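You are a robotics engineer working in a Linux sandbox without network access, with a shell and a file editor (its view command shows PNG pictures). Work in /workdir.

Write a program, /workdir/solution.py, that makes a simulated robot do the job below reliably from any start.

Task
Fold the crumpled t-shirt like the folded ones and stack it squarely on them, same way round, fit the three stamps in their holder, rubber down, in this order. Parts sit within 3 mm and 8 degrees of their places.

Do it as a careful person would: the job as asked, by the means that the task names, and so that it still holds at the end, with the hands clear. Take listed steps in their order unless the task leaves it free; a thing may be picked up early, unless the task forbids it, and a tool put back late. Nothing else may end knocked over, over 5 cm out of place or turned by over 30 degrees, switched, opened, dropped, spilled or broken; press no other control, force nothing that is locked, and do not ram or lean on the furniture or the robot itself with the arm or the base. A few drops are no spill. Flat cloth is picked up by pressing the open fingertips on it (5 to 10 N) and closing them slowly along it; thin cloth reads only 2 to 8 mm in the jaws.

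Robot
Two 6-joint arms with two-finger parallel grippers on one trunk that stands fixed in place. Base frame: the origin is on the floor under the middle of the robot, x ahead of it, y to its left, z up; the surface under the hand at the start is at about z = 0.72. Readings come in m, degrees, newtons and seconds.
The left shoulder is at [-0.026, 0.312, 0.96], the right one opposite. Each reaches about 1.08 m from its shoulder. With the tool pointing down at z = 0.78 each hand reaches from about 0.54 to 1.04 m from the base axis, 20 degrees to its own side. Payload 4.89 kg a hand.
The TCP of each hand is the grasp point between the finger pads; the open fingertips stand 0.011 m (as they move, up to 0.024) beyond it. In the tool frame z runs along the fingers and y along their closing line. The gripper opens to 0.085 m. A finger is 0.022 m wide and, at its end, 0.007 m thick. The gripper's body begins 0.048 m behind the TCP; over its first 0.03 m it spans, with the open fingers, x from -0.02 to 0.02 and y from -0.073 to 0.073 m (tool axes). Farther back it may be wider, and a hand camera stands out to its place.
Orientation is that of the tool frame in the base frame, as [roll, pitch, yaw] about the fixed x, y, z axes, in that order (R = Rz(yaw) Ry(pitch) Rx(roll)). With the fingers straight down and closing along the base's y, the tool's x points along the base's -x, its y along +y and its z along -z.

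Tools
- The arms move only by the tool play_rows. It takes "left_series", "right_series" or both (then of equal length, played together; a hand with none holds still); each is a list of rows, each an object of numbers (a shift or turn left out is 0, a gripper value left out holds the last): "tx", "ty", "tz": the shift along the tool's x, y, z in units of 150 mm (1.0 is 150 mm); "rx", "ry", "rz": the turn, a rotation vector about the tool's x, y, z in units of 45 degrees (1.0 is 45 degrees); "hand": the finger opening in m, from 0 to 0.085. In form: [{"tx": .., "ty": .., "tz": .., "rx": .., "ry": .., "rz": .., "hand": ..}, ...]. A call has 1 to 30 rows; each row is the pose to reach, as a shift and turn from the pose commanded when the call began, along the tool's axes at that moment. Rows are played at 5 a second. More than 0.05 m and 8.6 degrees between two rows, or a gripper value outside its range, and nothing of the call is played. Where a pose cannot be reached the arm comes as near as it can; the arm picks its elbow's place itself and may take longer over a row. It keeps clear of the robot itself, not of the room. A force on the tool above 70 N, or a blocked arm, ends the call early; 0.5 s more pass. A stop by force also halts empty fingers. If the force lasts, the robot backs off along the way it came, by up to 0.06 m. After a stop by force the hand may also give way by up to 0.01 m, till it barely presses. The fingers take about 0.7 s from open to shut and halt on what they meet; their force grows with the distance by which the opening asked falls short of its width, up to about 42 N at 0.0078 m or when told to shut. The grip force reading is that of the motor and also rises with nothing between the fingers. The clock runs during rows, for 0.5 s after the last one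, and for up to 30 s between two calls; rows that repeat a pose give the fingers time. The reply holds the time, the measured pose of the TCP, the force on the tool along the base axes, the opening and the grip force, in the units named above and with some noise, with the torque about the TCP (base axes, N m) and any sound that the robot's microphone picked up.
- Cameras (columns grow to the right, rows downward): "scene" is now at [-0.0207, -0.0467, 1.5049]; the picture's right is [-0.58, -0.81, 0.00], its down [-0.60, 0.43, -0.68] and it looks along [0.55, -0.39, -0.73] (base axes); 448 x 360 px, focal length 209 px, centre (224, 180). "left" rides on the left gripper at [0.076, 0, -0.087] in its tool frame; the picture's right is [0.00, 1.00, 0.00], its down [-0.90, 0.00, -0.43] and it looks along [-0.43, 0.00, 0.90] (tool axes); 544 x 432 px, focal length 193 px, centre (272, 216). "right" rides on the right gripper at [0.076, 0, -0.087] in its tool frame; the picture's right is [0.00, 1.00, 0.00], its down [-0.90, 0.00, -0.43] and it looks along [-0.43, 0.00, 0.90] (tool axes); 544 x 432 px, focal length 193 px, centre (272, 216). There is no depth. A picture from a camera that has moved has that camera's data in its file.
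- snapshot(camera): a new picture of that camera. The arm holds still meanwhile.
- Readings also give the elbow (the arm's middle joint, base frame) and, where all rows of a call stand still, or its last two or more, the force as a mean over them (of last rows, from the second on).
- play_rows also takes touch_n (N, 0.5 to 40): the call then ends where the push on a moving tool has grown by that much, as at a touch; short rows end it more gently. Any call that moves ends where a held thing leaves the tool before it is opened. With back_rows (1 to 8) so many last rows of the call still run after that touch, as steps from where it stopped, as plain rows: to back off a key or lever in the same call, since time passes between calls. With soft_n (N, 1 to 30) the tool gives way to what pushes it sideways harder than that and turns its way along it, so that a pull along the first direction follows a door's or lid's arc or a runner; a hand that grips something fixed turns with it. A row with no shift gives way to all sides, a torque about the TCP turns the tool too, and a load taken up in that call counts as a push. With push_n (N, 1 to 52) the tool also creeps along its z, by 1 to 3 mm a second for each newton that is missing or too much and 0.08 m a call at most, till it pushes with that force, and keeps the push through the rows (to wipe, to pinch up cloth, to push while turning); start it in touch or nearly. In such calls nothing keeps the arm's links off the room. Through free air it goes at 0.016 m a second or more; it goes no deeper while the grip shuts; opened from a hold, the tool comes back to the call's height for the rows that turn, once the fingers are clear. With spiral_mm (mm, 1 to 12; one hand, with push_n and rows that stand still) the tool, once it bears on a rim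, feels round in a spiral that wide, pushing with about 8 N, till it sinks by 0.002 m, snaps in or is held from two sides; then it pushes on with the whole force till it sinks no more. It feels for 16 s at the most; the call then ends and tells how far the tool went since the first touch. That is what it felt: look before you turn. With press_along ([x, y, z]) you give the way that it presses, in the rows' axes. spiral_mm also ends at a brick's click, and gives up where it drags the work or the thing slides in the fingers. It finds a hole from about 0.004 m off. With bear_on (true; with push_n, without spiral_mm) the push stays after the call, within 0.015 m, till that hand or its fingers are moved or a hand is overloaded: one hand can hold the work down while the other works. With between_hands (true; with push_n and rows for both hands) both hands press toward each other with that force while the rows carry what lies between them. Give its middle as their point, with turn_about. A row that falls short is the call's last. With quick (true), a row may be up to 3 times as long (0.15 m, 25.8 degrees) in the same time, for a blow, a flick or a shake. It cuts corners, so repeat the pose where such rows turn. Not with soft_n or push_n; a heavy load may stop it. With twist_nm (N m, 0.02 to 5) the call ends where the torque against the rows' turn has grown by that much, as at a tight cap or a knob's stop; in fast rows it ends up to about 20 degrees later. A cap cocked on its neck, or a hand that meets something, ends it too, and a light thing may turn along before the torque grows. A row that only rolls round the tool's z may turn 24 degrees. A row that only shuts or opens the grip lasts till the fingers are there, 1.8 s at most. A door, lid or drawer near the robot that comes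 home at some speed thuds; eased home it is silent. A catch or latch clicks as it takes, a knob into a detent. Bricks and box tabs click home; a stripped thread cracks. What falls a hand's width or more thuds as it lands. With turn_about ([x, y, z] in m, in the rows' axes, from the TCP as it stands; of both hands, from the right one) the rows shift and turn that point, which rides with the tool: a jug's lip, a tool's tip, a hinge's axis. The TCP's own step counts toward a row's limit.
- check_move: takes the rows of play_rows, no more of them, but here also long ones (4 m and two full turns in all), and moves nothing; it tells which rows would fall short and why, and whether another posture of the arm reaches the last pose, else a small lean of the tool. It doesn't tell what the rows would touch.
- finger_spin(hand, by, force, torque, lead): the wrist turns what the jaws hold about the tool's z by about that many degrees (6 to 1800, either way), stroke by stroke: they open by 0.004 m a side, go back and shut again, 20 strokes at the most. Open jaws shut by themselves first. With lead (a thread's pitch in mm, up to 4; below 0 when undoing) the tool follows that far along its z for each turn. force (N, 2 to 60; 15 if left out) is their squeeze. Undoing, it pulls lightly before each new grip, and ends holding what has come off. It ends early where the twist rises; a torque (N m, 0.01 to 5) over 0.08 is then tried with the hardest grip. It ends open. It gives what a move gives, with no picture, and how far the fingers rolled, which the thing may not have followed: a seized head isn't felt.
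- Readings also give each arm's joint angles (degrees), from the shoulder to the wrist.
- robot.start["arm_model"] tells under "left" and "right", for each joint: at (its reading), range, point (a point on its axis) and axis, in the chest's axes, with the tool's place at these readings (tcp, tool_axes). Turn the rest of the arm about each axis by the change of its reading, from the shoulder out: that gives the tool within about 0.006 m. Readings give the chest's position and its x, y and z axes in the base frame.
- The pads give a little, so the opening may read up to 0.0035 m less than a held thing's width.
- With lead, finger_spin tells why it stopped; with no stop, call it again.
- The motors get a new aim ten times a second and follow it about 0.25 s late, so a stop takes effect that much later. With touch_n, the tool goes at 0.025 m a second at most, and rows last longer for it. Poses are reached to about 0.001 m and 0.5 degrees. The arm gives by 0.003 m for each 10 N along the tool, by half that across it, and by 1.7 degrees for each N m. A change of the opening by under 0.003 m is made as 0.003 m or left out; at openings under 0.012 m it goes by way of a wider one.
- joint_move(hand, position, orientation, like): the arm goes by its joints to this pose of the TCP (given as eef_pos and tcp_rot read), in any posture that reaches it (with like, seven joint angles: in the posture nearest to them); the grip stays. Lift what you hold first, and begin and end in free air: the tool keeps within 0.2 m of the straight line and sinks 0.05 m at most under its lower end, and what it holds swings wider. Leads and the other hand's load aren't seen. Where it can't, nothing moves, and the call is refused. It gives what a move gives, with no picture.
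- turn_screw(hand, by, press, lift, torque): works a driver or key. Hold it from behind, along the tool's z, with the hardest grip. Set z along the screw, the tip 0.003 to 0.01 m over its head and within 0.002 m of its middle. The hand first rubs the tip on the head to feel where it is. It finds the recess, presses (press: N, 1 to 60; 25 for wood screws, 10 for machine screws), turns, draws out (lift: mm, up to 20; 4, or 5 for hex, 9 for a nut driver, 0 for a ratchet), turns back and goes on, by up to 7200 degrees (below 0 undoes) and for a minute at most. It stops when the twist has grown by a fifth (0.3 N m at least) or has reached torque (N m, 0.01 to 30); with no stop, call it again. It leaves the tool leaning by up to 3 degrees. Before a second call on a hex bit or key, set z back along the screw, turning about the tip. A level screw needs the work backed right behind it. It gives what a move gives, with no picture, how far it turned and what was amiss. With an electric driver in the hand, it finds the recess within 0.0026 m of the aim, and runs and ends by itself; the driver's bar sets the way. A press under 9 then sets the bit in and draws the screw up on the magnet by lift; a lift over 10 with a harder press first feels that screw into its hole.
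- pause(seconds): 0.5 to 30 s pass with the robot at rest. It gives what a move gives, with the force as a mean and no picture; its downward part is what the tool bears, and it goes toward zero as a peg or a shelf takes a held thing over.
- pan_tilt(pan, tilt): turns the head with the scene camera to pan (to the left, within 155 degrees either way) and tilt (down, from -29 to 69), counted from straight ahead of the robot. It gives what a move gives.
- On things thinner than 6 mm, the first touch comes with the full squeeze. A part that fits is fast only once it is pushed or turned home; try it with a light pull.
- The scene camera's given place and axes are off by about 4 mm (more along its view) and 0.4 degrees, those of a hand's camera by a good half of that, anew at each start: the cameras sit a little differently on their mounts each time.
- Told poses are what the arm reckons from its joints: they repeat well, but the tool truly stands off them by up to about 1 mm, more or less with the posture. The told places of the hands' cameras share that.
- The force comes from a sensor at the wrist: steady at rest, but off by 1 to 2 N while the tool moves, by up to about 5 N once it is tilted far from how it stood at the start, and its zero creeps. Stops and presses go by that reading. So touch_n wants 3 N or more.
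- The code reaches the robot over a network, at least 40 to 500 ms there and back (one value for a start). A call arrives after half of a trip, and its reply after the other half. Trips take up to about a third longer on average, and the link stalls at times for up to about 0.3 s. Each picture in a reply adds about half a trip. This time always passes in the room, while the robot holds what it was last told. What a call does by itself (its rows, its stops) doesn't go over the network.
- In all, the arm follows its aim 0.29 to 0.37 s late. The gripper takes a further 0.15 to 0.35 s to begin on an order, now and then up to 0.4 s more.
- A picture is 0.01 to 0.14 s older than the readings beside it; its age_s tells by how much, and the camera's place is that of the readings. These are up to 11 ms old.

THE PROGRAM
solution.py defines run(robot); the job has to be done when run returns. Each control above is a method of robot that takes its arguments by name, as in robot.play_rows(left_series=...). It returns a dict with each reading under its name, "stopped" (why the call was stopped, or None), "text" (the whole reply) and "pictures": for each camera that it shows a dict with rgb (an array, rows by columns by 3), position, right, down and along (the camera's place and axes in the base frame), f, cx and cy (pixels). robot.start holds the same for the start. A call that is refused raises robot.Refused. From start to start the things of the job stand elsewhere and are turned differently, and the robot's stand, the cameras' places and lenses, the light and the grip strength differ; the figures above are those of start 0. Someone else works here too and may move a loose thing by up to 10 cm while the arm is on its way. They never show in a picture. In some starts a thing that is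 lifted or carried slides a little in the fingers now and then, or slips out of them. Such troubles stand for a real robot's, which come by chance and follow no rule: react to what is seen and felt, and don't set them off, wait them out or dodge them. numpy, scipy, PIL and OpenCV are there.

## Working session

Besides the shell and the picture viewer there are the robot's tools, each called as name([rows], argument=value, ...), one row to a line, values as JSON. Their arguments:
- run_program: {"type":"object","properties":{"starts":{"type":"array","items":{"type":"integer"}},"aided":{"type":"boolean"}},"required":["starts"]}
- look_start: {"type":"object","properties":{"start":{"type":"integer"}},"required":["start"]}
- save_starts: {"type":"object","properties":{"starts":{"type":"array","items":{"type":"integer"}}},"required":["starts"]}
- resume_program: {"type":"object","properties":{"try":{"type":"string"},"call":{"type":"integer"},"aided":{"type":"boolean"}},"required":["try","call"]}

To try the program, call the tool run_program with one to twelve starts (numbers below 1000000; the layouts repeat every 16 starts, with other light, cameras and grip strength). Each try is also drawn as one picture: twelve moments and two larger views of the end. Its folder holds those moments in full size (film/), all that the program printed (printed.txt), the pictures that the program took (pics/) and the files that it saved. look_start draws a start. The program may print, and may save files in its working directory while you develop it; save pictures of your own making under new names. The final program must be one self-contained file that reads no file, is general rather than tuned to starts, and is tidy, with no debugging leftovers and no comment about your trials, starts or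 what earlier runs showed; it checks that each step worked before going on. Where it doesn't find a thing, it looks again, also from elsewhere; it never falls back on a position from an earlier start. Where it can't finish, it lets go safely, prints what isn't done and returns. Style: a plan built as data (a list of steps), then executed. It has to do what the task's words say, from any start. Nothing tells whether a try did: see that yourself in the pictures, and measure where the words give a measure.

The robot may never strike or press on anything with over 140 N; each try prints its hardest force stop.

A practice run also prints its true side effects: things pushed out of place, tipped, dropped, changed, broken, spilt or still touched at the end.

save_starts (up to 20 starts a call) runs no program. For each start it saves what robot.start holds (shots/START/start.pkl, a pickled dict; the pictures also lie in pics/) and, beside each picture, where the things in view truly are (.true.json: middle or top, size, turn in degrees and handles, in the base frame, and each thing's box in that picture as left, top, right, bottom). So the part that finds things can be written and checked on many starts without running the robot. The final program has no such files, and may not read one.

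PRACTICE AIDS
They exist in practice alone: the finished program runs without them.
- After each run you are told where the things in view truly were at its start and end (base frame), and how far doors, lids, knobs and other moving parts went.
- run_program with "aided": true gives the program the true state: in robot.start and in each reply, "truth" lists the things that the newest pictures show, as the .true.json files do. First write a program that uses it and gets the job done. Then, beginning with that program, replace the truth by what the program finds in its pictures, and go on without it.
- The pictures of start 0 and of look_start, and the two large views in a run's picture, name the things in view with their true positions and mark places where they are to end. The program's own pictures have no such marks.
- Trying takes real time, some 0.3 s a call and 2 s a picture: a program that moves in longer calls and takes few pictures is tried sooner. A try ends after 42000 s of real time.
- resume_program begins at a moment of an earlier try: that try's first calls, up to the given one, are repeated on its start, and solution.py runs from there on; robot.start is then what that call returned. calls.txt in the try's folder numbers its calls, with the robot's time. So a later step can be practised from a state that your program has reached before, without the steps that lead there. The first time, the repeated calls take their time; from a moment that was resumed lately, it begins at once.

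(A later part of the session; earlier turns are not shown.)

```bash
cd /workdir && cat src/h_spread.py src/k_plan.py
```

```text
# ---------------------------------------------------------------- steps: spreading the shirt out

PINCH_DEPTH = 0.03
DROP, USUAL_SLACK = 0.31, 0.08
MIRRORS = np.array([(1, 1), (1, -1)])

Hold = namedtuple("Hold", "corner inwards length")
HEM_HOLD = Hold(vec(-SHIRT_LENGTH, 0.125), vec(1, 0), 0.41)
SLACK_HOLD = Hold(vec(-SHIRT_LENGTH, 0.1), vec(1, 0), 0.41)
SHOULDER_HOLD = Hold(vec(-0.041, 0.122), vec(-0.92, -0.39), 0.37)


def pinch_pose(edge, inwards, depth=PINCH_DEPTH, z=TABLE_Z):
    """Where the fingertips meet when they take an edge; they lean a little towards the cloth."""
    return pose(edge + depth * inwards, z + 0.002, bearing(inwards) - 90, 3 * inwards)


def lay_track(end, yaw, along, length, lean=30, rest=0.014, drag=0.04, z=TABLE_Z):
    """Lays hanging cloth of this length down by drawing it along; its leading face comes to lie below."""
    behind = vec(length + drag, length + drag - 0.02, (length + drag + 0.05) / 2, 0.07, 0)
    heights = vec(length + 0.04, length - 0.01, length / 2 + 0.02, 0.05, rest)
    return pose(end - behind[:, None] * along, z + heights, yaw, np.outer(vec(0, 0, 0.35, 0.7, 1), -lean * along))


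def lay_down(work, poses, first, sweep=0.0):
    """Follows a way that ends with a lay track, and lets go."""
    work.carry(*legs_of(poses, BRISK, first, -5))
    work.shirt_near = np.mean([p[::BETWEEN][[-4, -1], :2] for p in poses.values()], (0, 1))
    work.move(*legs_of(poses, 0.3, -5, -2), *legs_of(poses, GENTLE, -2))
    work.release(sweep=sweep)


def lifted_ends(starts):
    """Tracks from pinches at the two ends of a drawn-out shirt up, and apart till it is taut."""
    line = unit(starts[::-1, :2] - starts[:, :2])
    lifts = pose(starts[:, :2] + 0.015 * line, TABLE_Z + DROP + 0.08, bearing(line) - 90)
    return np.stack([starts, lifts, lifts - pose(USUAL_SLACK / 2 * line, 0)], 1)


def draw_out(work, cloth, starts, span=0.04):
    """Lifts the shirt by the first of these pinches that is in reach, and draws it out, the print's heart to the left."""
    length = 0.49
    places, clear = work.room.places(mirrored([(0.06, 0.04), (-length, 0.11)]), 1200)
    next_holds = [lifted_ends(np.array([pinch_pose(vec(0, 0), vec(-1, 0)), pinch_pose(vec(-length, y), vec(1, 0))]))
                  for y in (0.07, -0.07)]
    fitness = soft_least(clear + 0.02, *(margins_of(work.room, tracks_at(hold, places)) for hold in next_holds))
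    lay = lay_track(vec(0, 0), 90, vec(1, 0), length, lean=20, drag=0.0)
    lay[0, 2] += 0.05
    for start in starts:
        by_leaf = cloth.print and (start[:2] - cloth.print.middle) @ turned(cloth.print.collarwards, -90) > 0.1
        foot_distances = [norm(places[:, :2] - foot) + 9 * (norm(start[:2] - foot) > 1.0) for foot in ARM_FOOT.values()]
        upright = 0.2 * (1.15 - np.min(foot_distances, 0))
        merits = soft_least(fitness, upright, (-0.07 if by_leaf else 0.07) * heading(places[:, 2])[:, 1])
        good = np.argsort(-merits)[:150]
        first = [[start, pose(start[:2], lay[0, 2], start[3])]]
        way = best_way(work.room, chained(first, tracks_at([lay], places[good])), merits[good])
        if way.margin > ENOUGH:
            work.pinch(way, span)
            lay_down(work, way.poses, 0)
            return True
    return False


def by_tip(work, cloth):
    """Draws the shirt out by a cuff, or else by whatever stands out."""
    cuff, tips = cloth.find(CUFF), cloth.tips()[:6]
    if cuff.share > 0.92:
        tips = np.vstack([cloth.nearest(cuff.at((-0.108, 0.236))), tips])
    return draw_out(work, cloth, [pinch_pose(tip, unit(cloth.inwards(tip) + unit(cloth.middle - tip)), 0.035)
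                                  for tip in tips if work.room.clearance(tip) > -0.03])


def onward_margins(work, places, face_up):
    """The margins for taking a shirt, laid down broadside at these places, by its hem to where it is folded."""
    hem = tracks_at([[pinch_pose(vec(-0.33, y), vec(1, 0))] for y in (0.125, -0.125)], places)
    flat_place = work.flat_places[0][0]
    lay = tracks_at(flat_tracks(HEM_HOLD, face_up), flat_place)
    turn = abs(wrap(places[:, 2] + 180 * face_up - flat_place[2]))
    return soft_least(margins_of(work.room, chained(hem, lay[:, :, -1:])) + 0.01, 0.0006 * (90 - turn))


def broadside_way(work, cloth, ends):
    """The best way from pinches at the two ends up, apart and down; the first end is taken for the heart's."""
    first = lifted_ends(np.array([pinch_pose(end, unit(cloth.inwards(end) + unit(far - end)))
                                  for end, far in (ends, ends[::-1])]))
    half = norm(first[0, -1, :2] - first[1, -1, :2]) / 2
    places, clear = work.room.places(mirrored([(0.03, half + 0.01), (-0.17, 0.19), (-0.34, 0.14)]), 1500)
    lays = [lay_track(vec(0, y), -90 - 90 * np.sign(y), vec(1, 0), DROP, 0, 0.012, 0.01) for y in (half, -half)]
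    choices, merits = [], []
    for face_up in (True, False):
        fitness = soft_least(clear + 0.02, onward_margins(work, places, face_up))
        good = np.argsort(-fitness)[:120]
        choices.append(chained(first if face_up else first[::-1], tracks_at(lays, places[good])))
        merits.append(fitness[good])
    return best_way(work.room, np.vstack(choices), np.concatenate(merits))


def by_ends(work, cloth):
    """Pulls a drawn-out shirt taut between its ends, and lays it down broadside."""
    ends = cloth.ends()
    if norm(ends[0] - ends[1]) < 0.38 or cloth.area > 0.7 * SHIRT_AREA:
        return False
    ways = (broadside_way(work, cloth, pair) for pair in (ends, ends[::-1]))
    way = next((way for way in ways if way.margin > ENOUGH), None)
    if not way:
        return False
    work.pinch(way)
    work.carry(*legs_of(way.poses, BRISK, 0, 1))
    wider = pull_taut(work) - 0.015 - USUAL_SLACK
    outwards = {hand: unit(way.poses[hand][:, :2] - way.poses[other(hand)][:, :2]) for hand in HANDS}
    lay_down(work, {hand: p + pose(outwards[hand] * wider / 2, 0) for hand, p in way.poses.items()}, 2)
    work.heart_end = min(way.poses.values(), key=lambda p: norm(p[0, :2] - ends[0]))[-1, :2]
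    return True


def pull_taut(work):
    """Draws the hands apart till the cloth between them pulls, and tells how far that was."""
    here = {hand: work.pose(hand) for hand in HANDS}
    apart = {hand: p + pose(0.09 * unit(p[:2] - here[other(hand)][:2]), 0) for hand, p in here.items()}
    work.play(Leg(apart, 0.05), touch_n=3)
    return sum(norm(work.pose(hand)[:2] - p[:2]) for hand, p in here.items())


def flat_tracks(hold, face_up):
    """Tracks, in the shirt's own frame, that lay it on its face from a hold at two corners."""
    along = vec(-np.sign(hold.inwards[0]), 0)
    return [lay_track((corner + PINCH_DEPTH * inwards) * (1, -1 if face_up else 1),
                      bearing(inwards) - 90 + 180 * face_up, along, hold.length, 10, 0.011)
            for corner, inwards in zip(hold.corner * MIRRORS, hold.inwards * MIRRORS)]


def lay_flat(work, cloth, hold, corners, angle):
    """Lifts the shirt by two corners of one end, and lays it down where it can be folded."""
    if cloth.print or hold is not HEM_HOLD or work.heart_end is None:
        face_up = bool(cloth.print) and cloth.print.collarwards @ heading(angle) > 0
    else:
        face_up = (work.heart_end - corners.mean(0)) @ heading(angle + 90) > 0
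    onwards, firsts = np.sign(hold.inwards[0]) * heading(angle), []
    for corner, inwards in zip(corners, turned(hold.inwards * MIRRORS, angle)):
        start = pinch_pose(cloth.edge(corner, inwards, 0.015), inwards)
        firsts.append([start, pose(start[:2] + 0.08 * onwards, TABLE_Z + hold.length + 0.06, start[3])])
    places, fitness = work.flat_places
    way = best_way(work.room, chained(firsts, tracks_at(flat_tracks(hold, face_up), places)), fitness)
    if way.margin < BARELY:
        return False
    work.pinch(way)
    work.combed.clear()
    lay_down(work, way.poses, 0, 0.045 * face_up)
    return True


def by_edge(work, cloth, shape, hold):
    fit = cloth.find(shape)
    found = fit.share > 0.93 and cloth.area > 0.45 * SHIRT_AREA
    return found and lay_flat(work, cloth, hold, fit.at(hold.corner * MIRRORS), fit.place[2])


def by_hem(work, cloth):
    return by_edge(work, cloth, HEM, HEM_HOLD)


def by_shoulders(work, cloth):
    return by_edge(work, cloth, SHOULDERS, SHOULDER_HOLD)


def by_corner(work, cloth):
    """Takes a shirt that lies in a triangle by the slack edge at its narrow tip, which is the hem."""
    edge = cloth.slack_edge()
    if not edge or cloth.area < 0.5 * SHIRT_AREA:
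        return False
    tip, along = edge
    angle = bearing(along) + 90 * np.sign((cloth.middle - tip) @ turned(along, 90))
    corners = tip + 0.13 * along + turned(vec(0, SLACK_HOLD.corner[1]) * MIRRORS, angle)
    return lay_flat(work, cloth, SLACK_HOLD, corners, angle)


def off_pile(work):
    """Draws a shirt that lies on the pile back onto the table."""
    work.cloth = stack_seen(work)
    collar = pinch_pose(placed(vec(-0.012, 0), work.pile), -heading(work.pile[2]), 0.045, PILE_Z)
    if not draw_out(work, work.cloth, [collar], 0.06):
        raise Setback("the shirt is out of reach")


def back_of(cloth):
    """The fit of a shirt that lies spread out on its face, or None."""
    fit = not cloth.print and cloth.area > 0.8 * SHIRT_AREA and cloth.find(BODY)
    return fit if fit and fit.share > 0.95 else None


def rolled_sides(cloth, place):
    """The sides on which the shoulder is rolled under."""
    depths = cloth.grid.read(cloth.grid.depth(cloth.mask), placed(vec(-0.058, 0.155) * MIRRORS, place))
    return vec(1, -1)[depths < -0.018]


def by_sleeve(work, cloth):
    """Draws a sleeve out from under the body, where its cuff shows."""
    fit = back_of(cloth)
    for side in rolled_sides(cloth, fit.place) if fit else ():
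        outline = unplaced(cloth.outline, fit.place)
        out = np.where(abs(outline[:, 0] + 0.17) < 0.09, side * outline[:, 1], 0)
        start = pinch_pose(outline[out > out.max() - 0.004].mean(0), vec(0, -side), 0.018)
        track = [start, raised(start, 0.012), pose((-0.125, 0.215 * side), TABLE_Z + 0.012, start[3])]
        way = best_way(work.room, tracks_at([track], fit.place))
        if out.max() > 0.162 and way.margin > ENOUGH:
            work.pinch(way)
            work.move(*legs_of(way.poses, 0.1))
            work.release()
            return True
    return False


def doubled_sides(cloth, place):
    """The sides on which the sleeve does not reach out as far as it should."""
    across = unplaced(cloth.outline, place)[:, 1]
    return [side for side in (1, -1) if (side * across).max() < 0.205]


def by_combing(work, cloth):
    """Combs a sleeve that lies doubled back outwards with shut fingers."""
    fit = back_of(cloth)
    for side in doubled_sides(cloth, fit.place) if fit else ():
        ends = np.array([(-0.08, 0.085), (-0.12, 0.25)]) * (1, side)
        outwards = unit(ends[1] - ends[0])
        way = best_way(work.room, tracks_at([pose(ends, TABLE_Z + 0.007, bearing(outwards) - 90, 15 * outwards)], fit.place))
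        if way.margin > ENOUGH and side not in work.combed:
            (hand, poses), = way.poses.items()
            work.combed.add(side)
            work.travel({hand: raised(poses[0], 0.04)}, {hand: 0.0})
            work.cloth = None
            work.move(Leg({hand: poses[0]}, 0.1), *legs_of(way.poses, 0.15), Leg({hand: raised(poses[-1], 0.04)}, GENTLE))
            return True
    return False


def is_smooth(cloth, fit):
    creased = cloth.creased(fit.place, vec(-0.39, -0.1), vec(-0.06, 0.1))
    sleeves_out = not len(rolled_sides(cloth, fit.place)) and not doubled_sides(cloth, fit.place)
    return fit.bend() < 0.02 and creased < 0.065 and sleeves_out


HOLDS = (*[by_sleeve] * 2, *[by_combing] * 5, *[by_hem] * 3, by_shoulders, *[by_corner] * 2, by_ends, by_tip)
SMOOTHING = (by_sleeve, by_combing, by_hem)


def spread_shirt(work):
    """Takes the best hold that the shirt offers, again and again, till it lies flat on its face within reach."""
    holds = list(HOLDS)
    for _ in range(20):
        cloth = find_shirt(work)
        if not cloth:
            off_pile(work)
            continue
        fit = back_of(cloth)
        foldable = fit and folding_margins(work.room, fit.place, unplaced(cloth.outline, fit.place)) > BARELY
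        worthwhile = holds if not foldable else [] if is_smooth(cloth, fit) else [h for h in SMOOTHING if h in holds]
        hold = next((hold for hold in dict.fromkeys(worthwhile) if hold(work, cloth)), None)
        if hold is by_tip:
            holds = list(HOLDS)
        elif hold:
            holds.remove(hold)
        elif foldable:
            work.shirt_angle = fit.place[2]
            return
        else:
            raise Setback("the shirt offers no hold within reach")
    raise Setback("the shirt will not lie flat")


# ---------------------------------------------------------------- the plan

Step = namedtuple("Step", "name action arguments needs attempts", defaults=((), None, 4))

PLAN = [
    Step("survey the tables", survey, attempts=3),
    Step("make room to fold", make_room, needs="survey the tables", attempts=2),
    Step("spread the shirt out on its face", spread_shirt, needs="survey the tables", attempts=8),
    Step("fold in one side", fold_side, (1,), "spread the shirt out on its face"),
    Step("fold in the other side", fold_side, (-1,), "fold in one side"),
    Step("fold the collar end over", fold_across, needs="fold in the other side"),
    Step("stack the shirt on the pile", stack_shirt, needs="fold the collar end over"),
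    Step("measure the holder", find_holder, needs="survey the tables", attempts=2),
    *(Step(f"fit the {stamp.name} stamp", fit_stamp, (stamp,), "measure the holder", 6) for stamp in STAMPS),
    Step("take the hands clear", Worker.travel, ({},), attempts=2),
]
REDO_FROM = 2


def run(robot):
    work, done, failures, index = Worker(robot), {None}, Counter(), 0
    while index < len(PLAN):
        step = PLAN[index]
        if step.needs not in done or failures[step.name] >= step.attempts:
            index += 1
            continue
        try:
            work.setbacks = failures[step.name]
            step.action(work, *step.arguments)
            done.add(step.name)
            index += 1
        except Setback as setback:
            print(f"{step.name}: {setback}")
            failures[step.name] += 1
            work.let_go()
            if isinstance(setback, Spoilt) and failures[step.name] < step.attempts:
                done -= {later.name for later in PLAN[REDO_FROM:]}
                index = REDO_FROM
    missing = [step.name for step in PLAN if step.name not in done]
    print("Not done: " + "; ".join(missing) if missing else "All steps are done.")
```

```bash
cd /workdir && cat src/c_parts.py src/c_shirt.py src/d_room.py
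```

```text
# ---------------------------------------------------------------- the stamps and their holder
# The holder's own x runs across it. A stamp's own x lies the same way when it sits in its pocket.

def rectangle(length, width):
    return resampled(np.array([(1, 1), (-1, 1), (-1, -1), (1, -1)]) * (length / 2, width / 2), 0.002)


def circle(width):
    return resampled(heading(np.arange(0, 360, 5)) * width / 2, 0.002)


Stamp = namedtuple("Stamp", "name mark shape widths symmetry pocket")
STAMPS = (Stamp("square", View.red, rectangle(0.044, 0.044), {0: 0.044, 90: 0.044}, 90, vec(0, 0.075)),
          Stamp("round", View.yellow, circle(0.048), dict.fromkeys(range(0, 180, 15), 0.048), 15, vec(0, -0.005)),
          Stamp("oblong", View.green, rectangle(0.056, 0.03), {0: 0.03, 90: 0.056}, 180, vec(0, -0.08)))
STAMP_HEIGHT = 0.032
HOLDER_SIZE = vec(0.0755, 0.2235)
RIM_Z, POCKET_Z = 0.733, 0.7255


def aligned(shape, grid, mask, place, reaches=(0.015, 0.01, 0.006, 0.004, 0.003, 0.002, 0.002)):
    """The shape moved onto the mask's outline: its place, its scale and the share of it that fits."""
    own, own_normals = shape
    outline, outline_normals = grid.outline(mask, 0.001)
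    tree = cKDTree(np.hstack([outline, 0.004 * outline_normals]))
    place, scale = np.array(place, float), 1.0
    for reach in reaches:
        arms, normals = turned(own * scale, place[2]), turned(own_normals, place[2])
        distance, index = tree.query(np.hstack([place[:2] + arms, 0.004 * normals]))
        weights = np.maximum(1 - (distance / reach) ** 2, 0)
        misses = np.sum((outline[index] - place[:2] - arms) * normals, -1)
        slopes = np.column_stack([normals, np.sum(turned(arms, 90) * normals, -1), np.sum(arms * normals, -1)])
        weighted = slopes.T * weights
        step = np.linalg.solve(weighted @ slopes + np.diag([0.1, 0.1, 1e-3, 2e-3]), weighted @ misses)
        place += vec(*step[:2], np.degrees(step[2]))
        scale *= 1 + step[3]
    return place, scale, np.mean(distance < 0.002)


def holder_in(view, near):
    """The holder's place, either way round."""
    grid = view.grid
    pieces = blobs(grid, grid.opened(view.orange(), 0.002), 0.002)
    if pieces:
        core = min(pieces, key=lambda piece: norm(grid.points[piece] - near).min())
        table = np.median(view.red_blue[grid.ring(core, 0.015, 0.04) & view.seen])
        tinted = view.seen & (view.red_blue > 0.6 * table + 0.4 * np.median(view.red_blue[core]))
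        mask = max(blobs(grid, grid.opened(tinted, 0.002)), key=lambda piece: (piece & core).sum())
        guesses = [box_round(grid.points[part]) for part in (mask, core)]
        place, scale, share = max((aligned(rectangle(*HOLDER_SIZE), grid, mask, guess) for guess in guesses),
                                  key=lambda fit: fit[2])
        if share > 0.6 and abs(scale - 1) < 0.05:
            return place
    raise Setback("the holder is not in view")


def pockets_matched(view, place):
    """The holder's place, turned the way round in which the pockets' rims lie on edges in the picture."""
    shades = cv2.GaussianBlur(view.light, (0, 0), 2.0)
    edges = np.hypot(*np.gradient(shades))
    rims = np.vstack([stamp.shape[0] + 0.001 * stamp.shape[1] + stamp.pocket for stamp in STAMPS])
    return max((place, place + (0, 0, 180)), key=lambda way: np.sqrt(view.grid.read(edges, placed(rims, way))).mean())


def marks_in(view, stamp):
    """The places where the stamp's mark shows on wood."""
    grid, wood = view.grid, view.wooden() & ~view.red() & ~view.orange()
    marks = blobs(grid, grid.opened(stamp.mark(view), 0.001), 0.00004)[:20]
    return [grid.points[mark].mean(0) for mark in marks
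            if grid.area(mark) < 0.0012 and wood[grid.ring(mark, 0.003, 0.007)].mean() > 0.6]


def mark_near(view, stamp, near, within):
    for mark in marks_in(view, stamp):
        if norm(mark - near) < within:
            return mark
    raise Setback(f"the {stamp.name} stamp is not where it was seen")


def stamp_in(view, stamp, near):
    """The stamp's place, from the outline of its top."""
    grid, middle = view.grid, mark_near(view, stamp, near, 0.04)
    distance, mark = norm(grid.points - middle), stamp.mark(view)
    wood = (distance < 0.019) & ~grid.grown(mark, 0.002) & view.wooden()
    top = view.seen & (view.red_blue > np.median(view.red_blue[wood]) - 0.22)
    top &= view.red_green < np.median(view.red_green[wood]) + 0.13
    top = ndimage.binary_fill_holes(top | grid.grown(mark & (distance < 0.018), 0.001) | (distance < 0.01))
    top = min(blobs(grid, grid.opened(top & (distance < 0.042), 0.003)), key=lambda piece: distance[piece].min())
    fits = [aligned(stamp.shape, grid, top, (*middle, angle)) for angle in range(0, stamp.symmetry, 30)]
    place, scale, share = max(fits, key=lambda fit: fit[2])
    if share < 0.5 or abs(scale - 1) > 0.12:
        raise Setback(f"the {stamp.name} stamp's outline is unclear")
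    return place


# ---------------------------------------------------------------- the shirt
# The shirt's own frame: the origin is the top of the collar, and x points from the hem to the collar.

SHIRT_LENGTH, SHIRT_AREA = 0.425, 0.138
PACKET_LENGTH, PACKET_WIDTH = 0.215, 0.184
PACKET_MIDDLE, PRINT_X = vec(-PACKET_LENGTH / 2, 0), -0.144
NECKLINE = [(-0.012, 0.0), (-0.009, 0.025), (0.0, 0.048), (-0.012, 0.056)]
OPEN_SIDE = NECKLINE + [(-0.046, 0.133), (-0.105, 0.238), (-0.196, 0.197), (-0.18, 0.155), (-SHIRT_LENGTH, 0.148)]
FOLDED_SIDE = NECKLINE + [(-0.028, PACKET_WIDTH / 2), (-SHIRT_LENGTH, 0.085)]
SLANTED_SIDE = FOLDED_SIDE[:-1] + OPEN_SIDE[-1:]
PACKET_SIDE = FOLDED_SIDE[:-1] + [(-PACKET_LENGTH, 0.088)]


def pattern(left, right, keep=lambda x, y: x < 1):
    """Points and normals of the outline with these two sides, or of the part of it that is kept."""
    points, normals = resampled(np.vstack([left, np.multiply(right[:0:-1], (1, -1))]), 0.008)
    return points[keep(*points.T)], normals[keep(*points.T)]


def sleeveless(x, y):
    return (x < -0.22) | (abs(y) < 0.115)


FLAT = pattern(OPEN_SIDE, OPEN_SIDE)
HEM = pattern(OPEN_SIDE, OPEN_SIDE, lambda x, y: x < -0.32)
SHOULDERS = pattern(OPEN_SIDE, OPEN_SIDE, lambda x, y: (x > -0.07) & (abs(y) < 0.16))
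CUFF = pattern(OPEN_SIDE, OPEN_SIDE, lambda x, y: (y > 0.165) & (0.91 * y - 0.41 * x > 0.228))
BODY = pattern(OPEN_SIDE, OPEN_SIDE, sleeveless)
HALF_OPEN = pattern(FOLDED_SIDE, OPEN_SIDE, sleeveless)
STRIP = pattern(FOLDED_SIDE, FOLDED_SIDE)
STAGES = {1: (BODY, pattern(SLANTED_SIDE, OPEN_SIDE, sleeveless), HALF_OPEN),
          -1: (HALF_OPEN, pattern(FOLDED_SIDE, SLANTED_SIDE), STRIP)}
PACKET = pattern(PACKET_SIDE, PACKET_SIDE)

Print = namedtuple("Print", "middle collarwards")


def rigid_fit(own, found, weights):
    a, b = (np.average(points, axis=0, weights=weights) for points in (own, found))
    moments = ((own - a) * weights[:, None]).T @ (found - b)
    angle = np.degrees(np.arctan2(moments[0, 1] - moments[1, 0], np.trace(moments)))
    return vec(*(b - turned(a, angle)), angle)


def nearness(a, b):
    return np.exp(-norm(a[:, None] - b[None]) ** 2 / (2 * 0.08 ** 2))


class Fit:
    """A pattern laid on the cloth's outline, and bent a little to follow it."""

    def __init__(self, cloth, shape, place):
        tree = cKDTree(np.hstack([cloth.outline, 0.02 * cloth.normals]))
        self.place, self.own = np.array(place, float), shape[0]
        self.pull = np.zeros_like(self.own)
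        kernel = nearness(self.own, self.own)
        for reach, bend in [(0.035, False)] * 3 + [(0.022, False)] * 4 + [(0.025, True)] * 4 + [(0.017, True)] * 3:
            normals = turned(shape[1], self.place[2])
            distance, index = tree.query(np.hstack([self.at(self.own), 0.02 * normals]))
            weights = np.maximum(1 - (distance / reach) ** 2, 0) + 1e-6
            if bend:
                misses = cloth.outline[index] - placed(self.own, self.place)
                self.pull = np.linalg.solve(kernel + np.diag(0.7 / weights), misses)
            else:
                self.place = rigid_fit(self.own, cloth.outline[index], weights)
        self.share = np.mean(np.clip(2 - distance / 0.007, 0, 1))

    def bend(self):
        return norm(self.at(self.own) - placed(self.own, self.place)).max()

    def at(self, own):
        own = np.asarray(own, float)
        return placed(own, self.place) + (nearness(own.reshape(-1, 2), self.own) @ self.pull).reshape(own.shape)


class Cloth:
    """The largest piece of blue cloth in a view, with its print."""

    def __init__(self, view, ignore=False):
        self.view, self.grid = view, view.grid
        grid = self.grid
        pieces = blobs(grid, grid.opened(view.blue() & ~np.asarray(ignore), 0.003), 0.008)
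        if not pieces:
            raise Setback("the shirt is not in view")
        self.print, printed = self.find_print(pieces[0])
        self.mask = ndimage.binary_fill_holes(blobs(grid, pieces[0] | printed)[0])
        self.points, self.area = grid.points[self.mask], grid.area(self.mask)
        self.middle = self.points.mean(0)
        self.outline, self.normals = grid.outline(self.mask)
        self.whole = grid.area(grid.grown(self.mask, 0.005) & ~view.seen) < 0.0002

    def find_print(self, blue):
        """The print (heart, flower and leaf in a row), if its heart shows, and the cells that it covers."""
        grid, view = self.grid, self.view
        hearts = blobs(grid, hull(blue) & grid.grown(blue, 0.03) & view.red(), 0.0003)
        if not hearts:
            return None, np.zeros_like(blue)
        heart = grid.points[hearts[0]].mean(0)
        marks = ndimage.binary_fill_holes(grid.closed(blue | hearts[0], 0.06)) & ~blue & view.seen
        marks &= norm(grid.points - heart) < 0.125
        marks &= grid.grown(grid.opened(marks, 0.004), 0.006)
        beside = marks & ~grid.grown(hearts[0], 0.005) & (view.green() | (norm(grid.points - heart) < 0.08))
        if grid.area(beside) < 0.0002:
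            return None, marks
        across = unit(grid.points[beside].mean(0) - heart)
        return Print(heart + 0.049 * across, turned(across, 90)), marks

    def find(self, shape, angles=range(-180, 180, 5)):
        """The best fit of a pattern anywhere on the outline."""
        own, own_angles = shape[0], bearing(shape[1])
        centre, cell = own.mean(0), 0.008
        low, guesses = self.middle - 0.5, []
        for angle in angles:
            i, j = np.nonzero(abs(wrap(bearing(self.normals)[:, None] - own_angles - angle)) < 15)
            spots = self.outline[i] - turned(own[j] - centre, angle)
            hits = np.zeros((126, 126, len(own)), bool)
            hits[(*np.clip((spots - low) / cell, 0, 125).astype(int).T, j)] = True
            votes = ndimage.maximum_filter(hits, (2, 2, 1)).sum(-1)
            peak = np.unravel_index(votes.argmax(), votes.shape)
            guesses.append((votes.max(), vec(*(low + cell * np.array(peak) - turned(centre, angle)), angle)))
        guesses.sort(key=lambda guess: -guess[0])
        return max((Fit(self, shape, place) for _, place in guesses[:12]), key=lambda fit: fit.share)

    def packet(self):
        """The fit of the folded shirt's outline, print up, or None."""
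        if self.print:
            origin = self.print.middle - PRINT_X * self.print.collarwards
            return Fit(self, PACKET, (*origin, bearing(self.print.collarwards)))

    def tips(self):
        """The points of the outline that stand out from the cloth's bulk, the farthest out first."""
        depth = self.grid.depth(self.mask)
        out = -self.grid.read(self.grid.depth(depth > 0.6 * depth.max()), self.outline)
        peaks = np.flatnonzero(out == ndimage.maximum_filter1d(out, 15, mode="wrap"))
        return self.outline[peaks[np.argsort(-out[peaks])]]

    def ends(self):
        """The two ends of a drawn-out shirt along one side, the collar's if the print shows; the heart's end first."""
        spans = norm(self.outline[:, None] - self.outline)
        ends = self.outline[list(np.unravel_index(spans.argmax(), spans.shape))]
        aside = turned(unit(ends[0] - ends[1]), 90)
        aside *= np.sign(aside @ (self.print.collarwards if self.print else vec(1, 0)))
        return self.outline[[np.argmax(self.outline @ (turned(aside, way) + 0.6 * aside)) for way in (90, -90)]]

    def slack_edge(self):
        """The narrow tip of a shirt pulled into a triangle, and the direction of the straight edge that leaves it."""
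        tip, far = sorted(self.ends(), key=lambda end: np.sum(norm(self.points - end) < 0.12))
        i = norm(self.outline - tip).argmin()
        edges = [self.outline[(i + way * np.arange(12, 56)) % len(self.outline)] for way in (1, -1)]
        edge = min(edges, key=lambda points: unit(points[-1] - points[0]) @ unit(far - tip))
        along = unit(edge[-1] - edge[0])
        straight = np.ptp(edge @ turned(along, 90)) < 0.016
        return (tip, along) if straight and 0.15 < along @ unit(far - tip) < 0.88 else None

    def creased(self, place, low, high):
        """The share of a box, given in the shirt's own frame, that shows creases."""
        own = unplaced(self.grid.points, place)
        fine, coarse = (cv2.GaussianBlur(self.view.light, (0, 0), size / self.grid.cell) for size in (0.003, 0.014))
        return np.mean(abs(fine - coarse)[((low < own) & (own < high)).all(-1)] > 0.04)

    def edge(self, near, inwards, within=0.03):
        """Where the cloth begins on the line through near."""
        line = near + np.arange(-within, within, 0.001)[:, None] * inwards
        on = self.grid.read(self.mask, line) > 0.5
        return line[np.argmax(on)] if on.any() and not on[0] else near

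    def nearest(self, point):
        return self.outline[norm(self.outline - point).argmin()]

    def inwards(self, point):
        return unit(self.points[norm(self.points - point) < 0.045].mean(0) - point)


# ---------------------------------------------------------------- the room

ROOM_GRID = Grid((0.1, -1.3), (1.3, 1.3), 0.008)
TALL_Z = 1.0
PILE_Z = 0.762


class Room:
    """Where the tables are clear, where tall things stand and where shirts and the holder may lie."""

    def __init__(self, views):
        self.grid = grid = ROOM_GRID
        plain, seen = [view.plain() for view in views], sum(view.seen for view in views)

        def agreed(colour):
            return sum(colour(view) for view in views) >= np.maximum(1, 0.55 * seen)

        self.table = grid.opened(grid.grown(sum(plain) >= np.clip(seen, 1, 2), 0.021), 0.04)
        self.shirts = self.on_table(grid.closed(agreed(View.blue), 0.02), 0.01)
        self.holders = self.on_table(grid.closed(agreed(View.orange), 0.01), 0.004)
        shirts, holders = joined(self.shirts, grid), joined(self.holders, grid)
        bare = [mask & self.table | view.blue() & grid.grown(shirts, 0.05) for view, mask in zip(views, plain)]
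        tall = self.tall(views, bare) & ~grid.grown(shirts | holders, 0.075)
        self.tall_distance = -grid.depth(joined(blobs(grid, tall, 0.007), grid))
        self.litter = agreed(View.wooden) & ~grid.grown(shirts, 0.01)
        self.clear = self.vacant = self.clear_depth = None
        self.chance = np.random.default_rng(0)

    def on_table(self, mask, least_area):
        pieces = [ndimage.binary_fill_holes(piece) for piece in blobs(self.grid, mask, least_area)]
        return [piece for piece in pieces if self.table[self.grid.ring(piece, 0.03, 0.12)].mean() > 0.15]

    def tall(self, views, bare):
        """Places behind clear table over which no camera sees through to bare table."""
        grid, solid = self.grid, np.zeros_like(self.table)
        for z in np.arange(0.86, TALL_Z, 0.02):
            through = np.zeros_like(solid)
            for view, mask in zip(views, bare):
                eye = vec(*view.picture["position"])
                behind = eye[:2] + (grid.points - eye[:2]) * (eye[2] - TABLE_Z) / (eye[2] - z)
                through |= grid.read(grid.grown(mask, 0.015), behind) > 0.5
            solid |= ~through
        nearer = [grid.points - unit(grid.points) * step for step in np.arange(0.05, 0.4, 0.05)]
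        return grid.opened(solid & ~self.table & (grid.read(self.table, nearer).max(0) > 0.5), 0.012)

    def settle(self, pile, heap):
        """Counts the table under the crumpled shirt as clear, but not that round the pile and small things."""
        grid = self.grid
        table = self.table | grid.grown(heap, 0.07) & hull(self.table & grid.grown(heap, 0.2))
        self.clear = table & ~grid.grown(pile | self.litter, 0.015)
        self.vacant = grid.closed(table, 0.08) & ~grid.grown(pile | joined(self.holders, grid), 0.02)
        self.clear_depth = grid.depth(self.clear)

    def note(self, taken=(), put=()):
        """Notes the spots from which stamps are taken, and those where stamps are put."""
        for spot in taken:
            self.clear |= self.vacant & (norm(self.grid.points - spot) < 0.075)
        for spot in put:
            self.clear &= norm(self.grid.points - spot) > 0.04
        self.clear_depth = self.grid.depth(self.clear)

    def middle(self, piece):
        return self.grid.points[piece].mean(0)

    def tall_distance_at(self, points):
        return np.maximum(self.grid.read(self.tall_distance, points, 1.0), 0)

    def clearance(self, points):
        return self.grid.read(self.clear_depth, points, -1.0)

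    def places(self, shape, count):
        """Places at which a flat shape lies on clear table, and its margin at each."""
        spots = self.grid.points[::2, ::2][self.clear_depth[::2, ::2] > 0.08]
        spots = spots[np.max([norm(spots - foot) for foot in ARM_FOOT.values()], 0) < 1.0]
        if not len(spots):
            raise Setback("no clear table is within reach")
        angles, middle = np.arange(-180, 180, 10.0), (np.min(shape, 0) + np.max(shape, 0)) / 2
        origins = spots[:, None] - turned(middle, angles)
        places = np.dstack([origins, np.broadcast_to(angles, origins.shape[:2])]).reshape(-1, 3)
        rings = np.vstack([resampled(middle + (shape - middle) * size, 0.045)[0] for size in (0.8, 0.6, 0.4, 0.15)])
        margins = self.clearance(placed(np.vstack([resampled(shape, 0.04)[0], rings]), places[:, None])).min(-1)
        scatter = self.chance.uniform(0, 0.03, len(places))
        best = fitting(margins)
        best = best[np.argsort(-np.minimum(margins, 0.03)[best] - scatter[best])[:count]]
        return places[best], margins[best]


def fitting(margins):
    """The indices of the positive margins, or of the widest ones where there are hardly any such."""
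    return np.flatnonzero(margins > min(0.0, margins.max() - 0.012))


def varied(places, margins, count):
    """The indices of the places with the widest margins, with no more of one angle than is worth it."""
    order = np.argsort(-margins)
    ranks = np.tril(places[order, 2][:, None] == places[order, 2]).sum(1)
    return order[np.argsort(0.15 * ranks / count - margins[order])[:count]]
```

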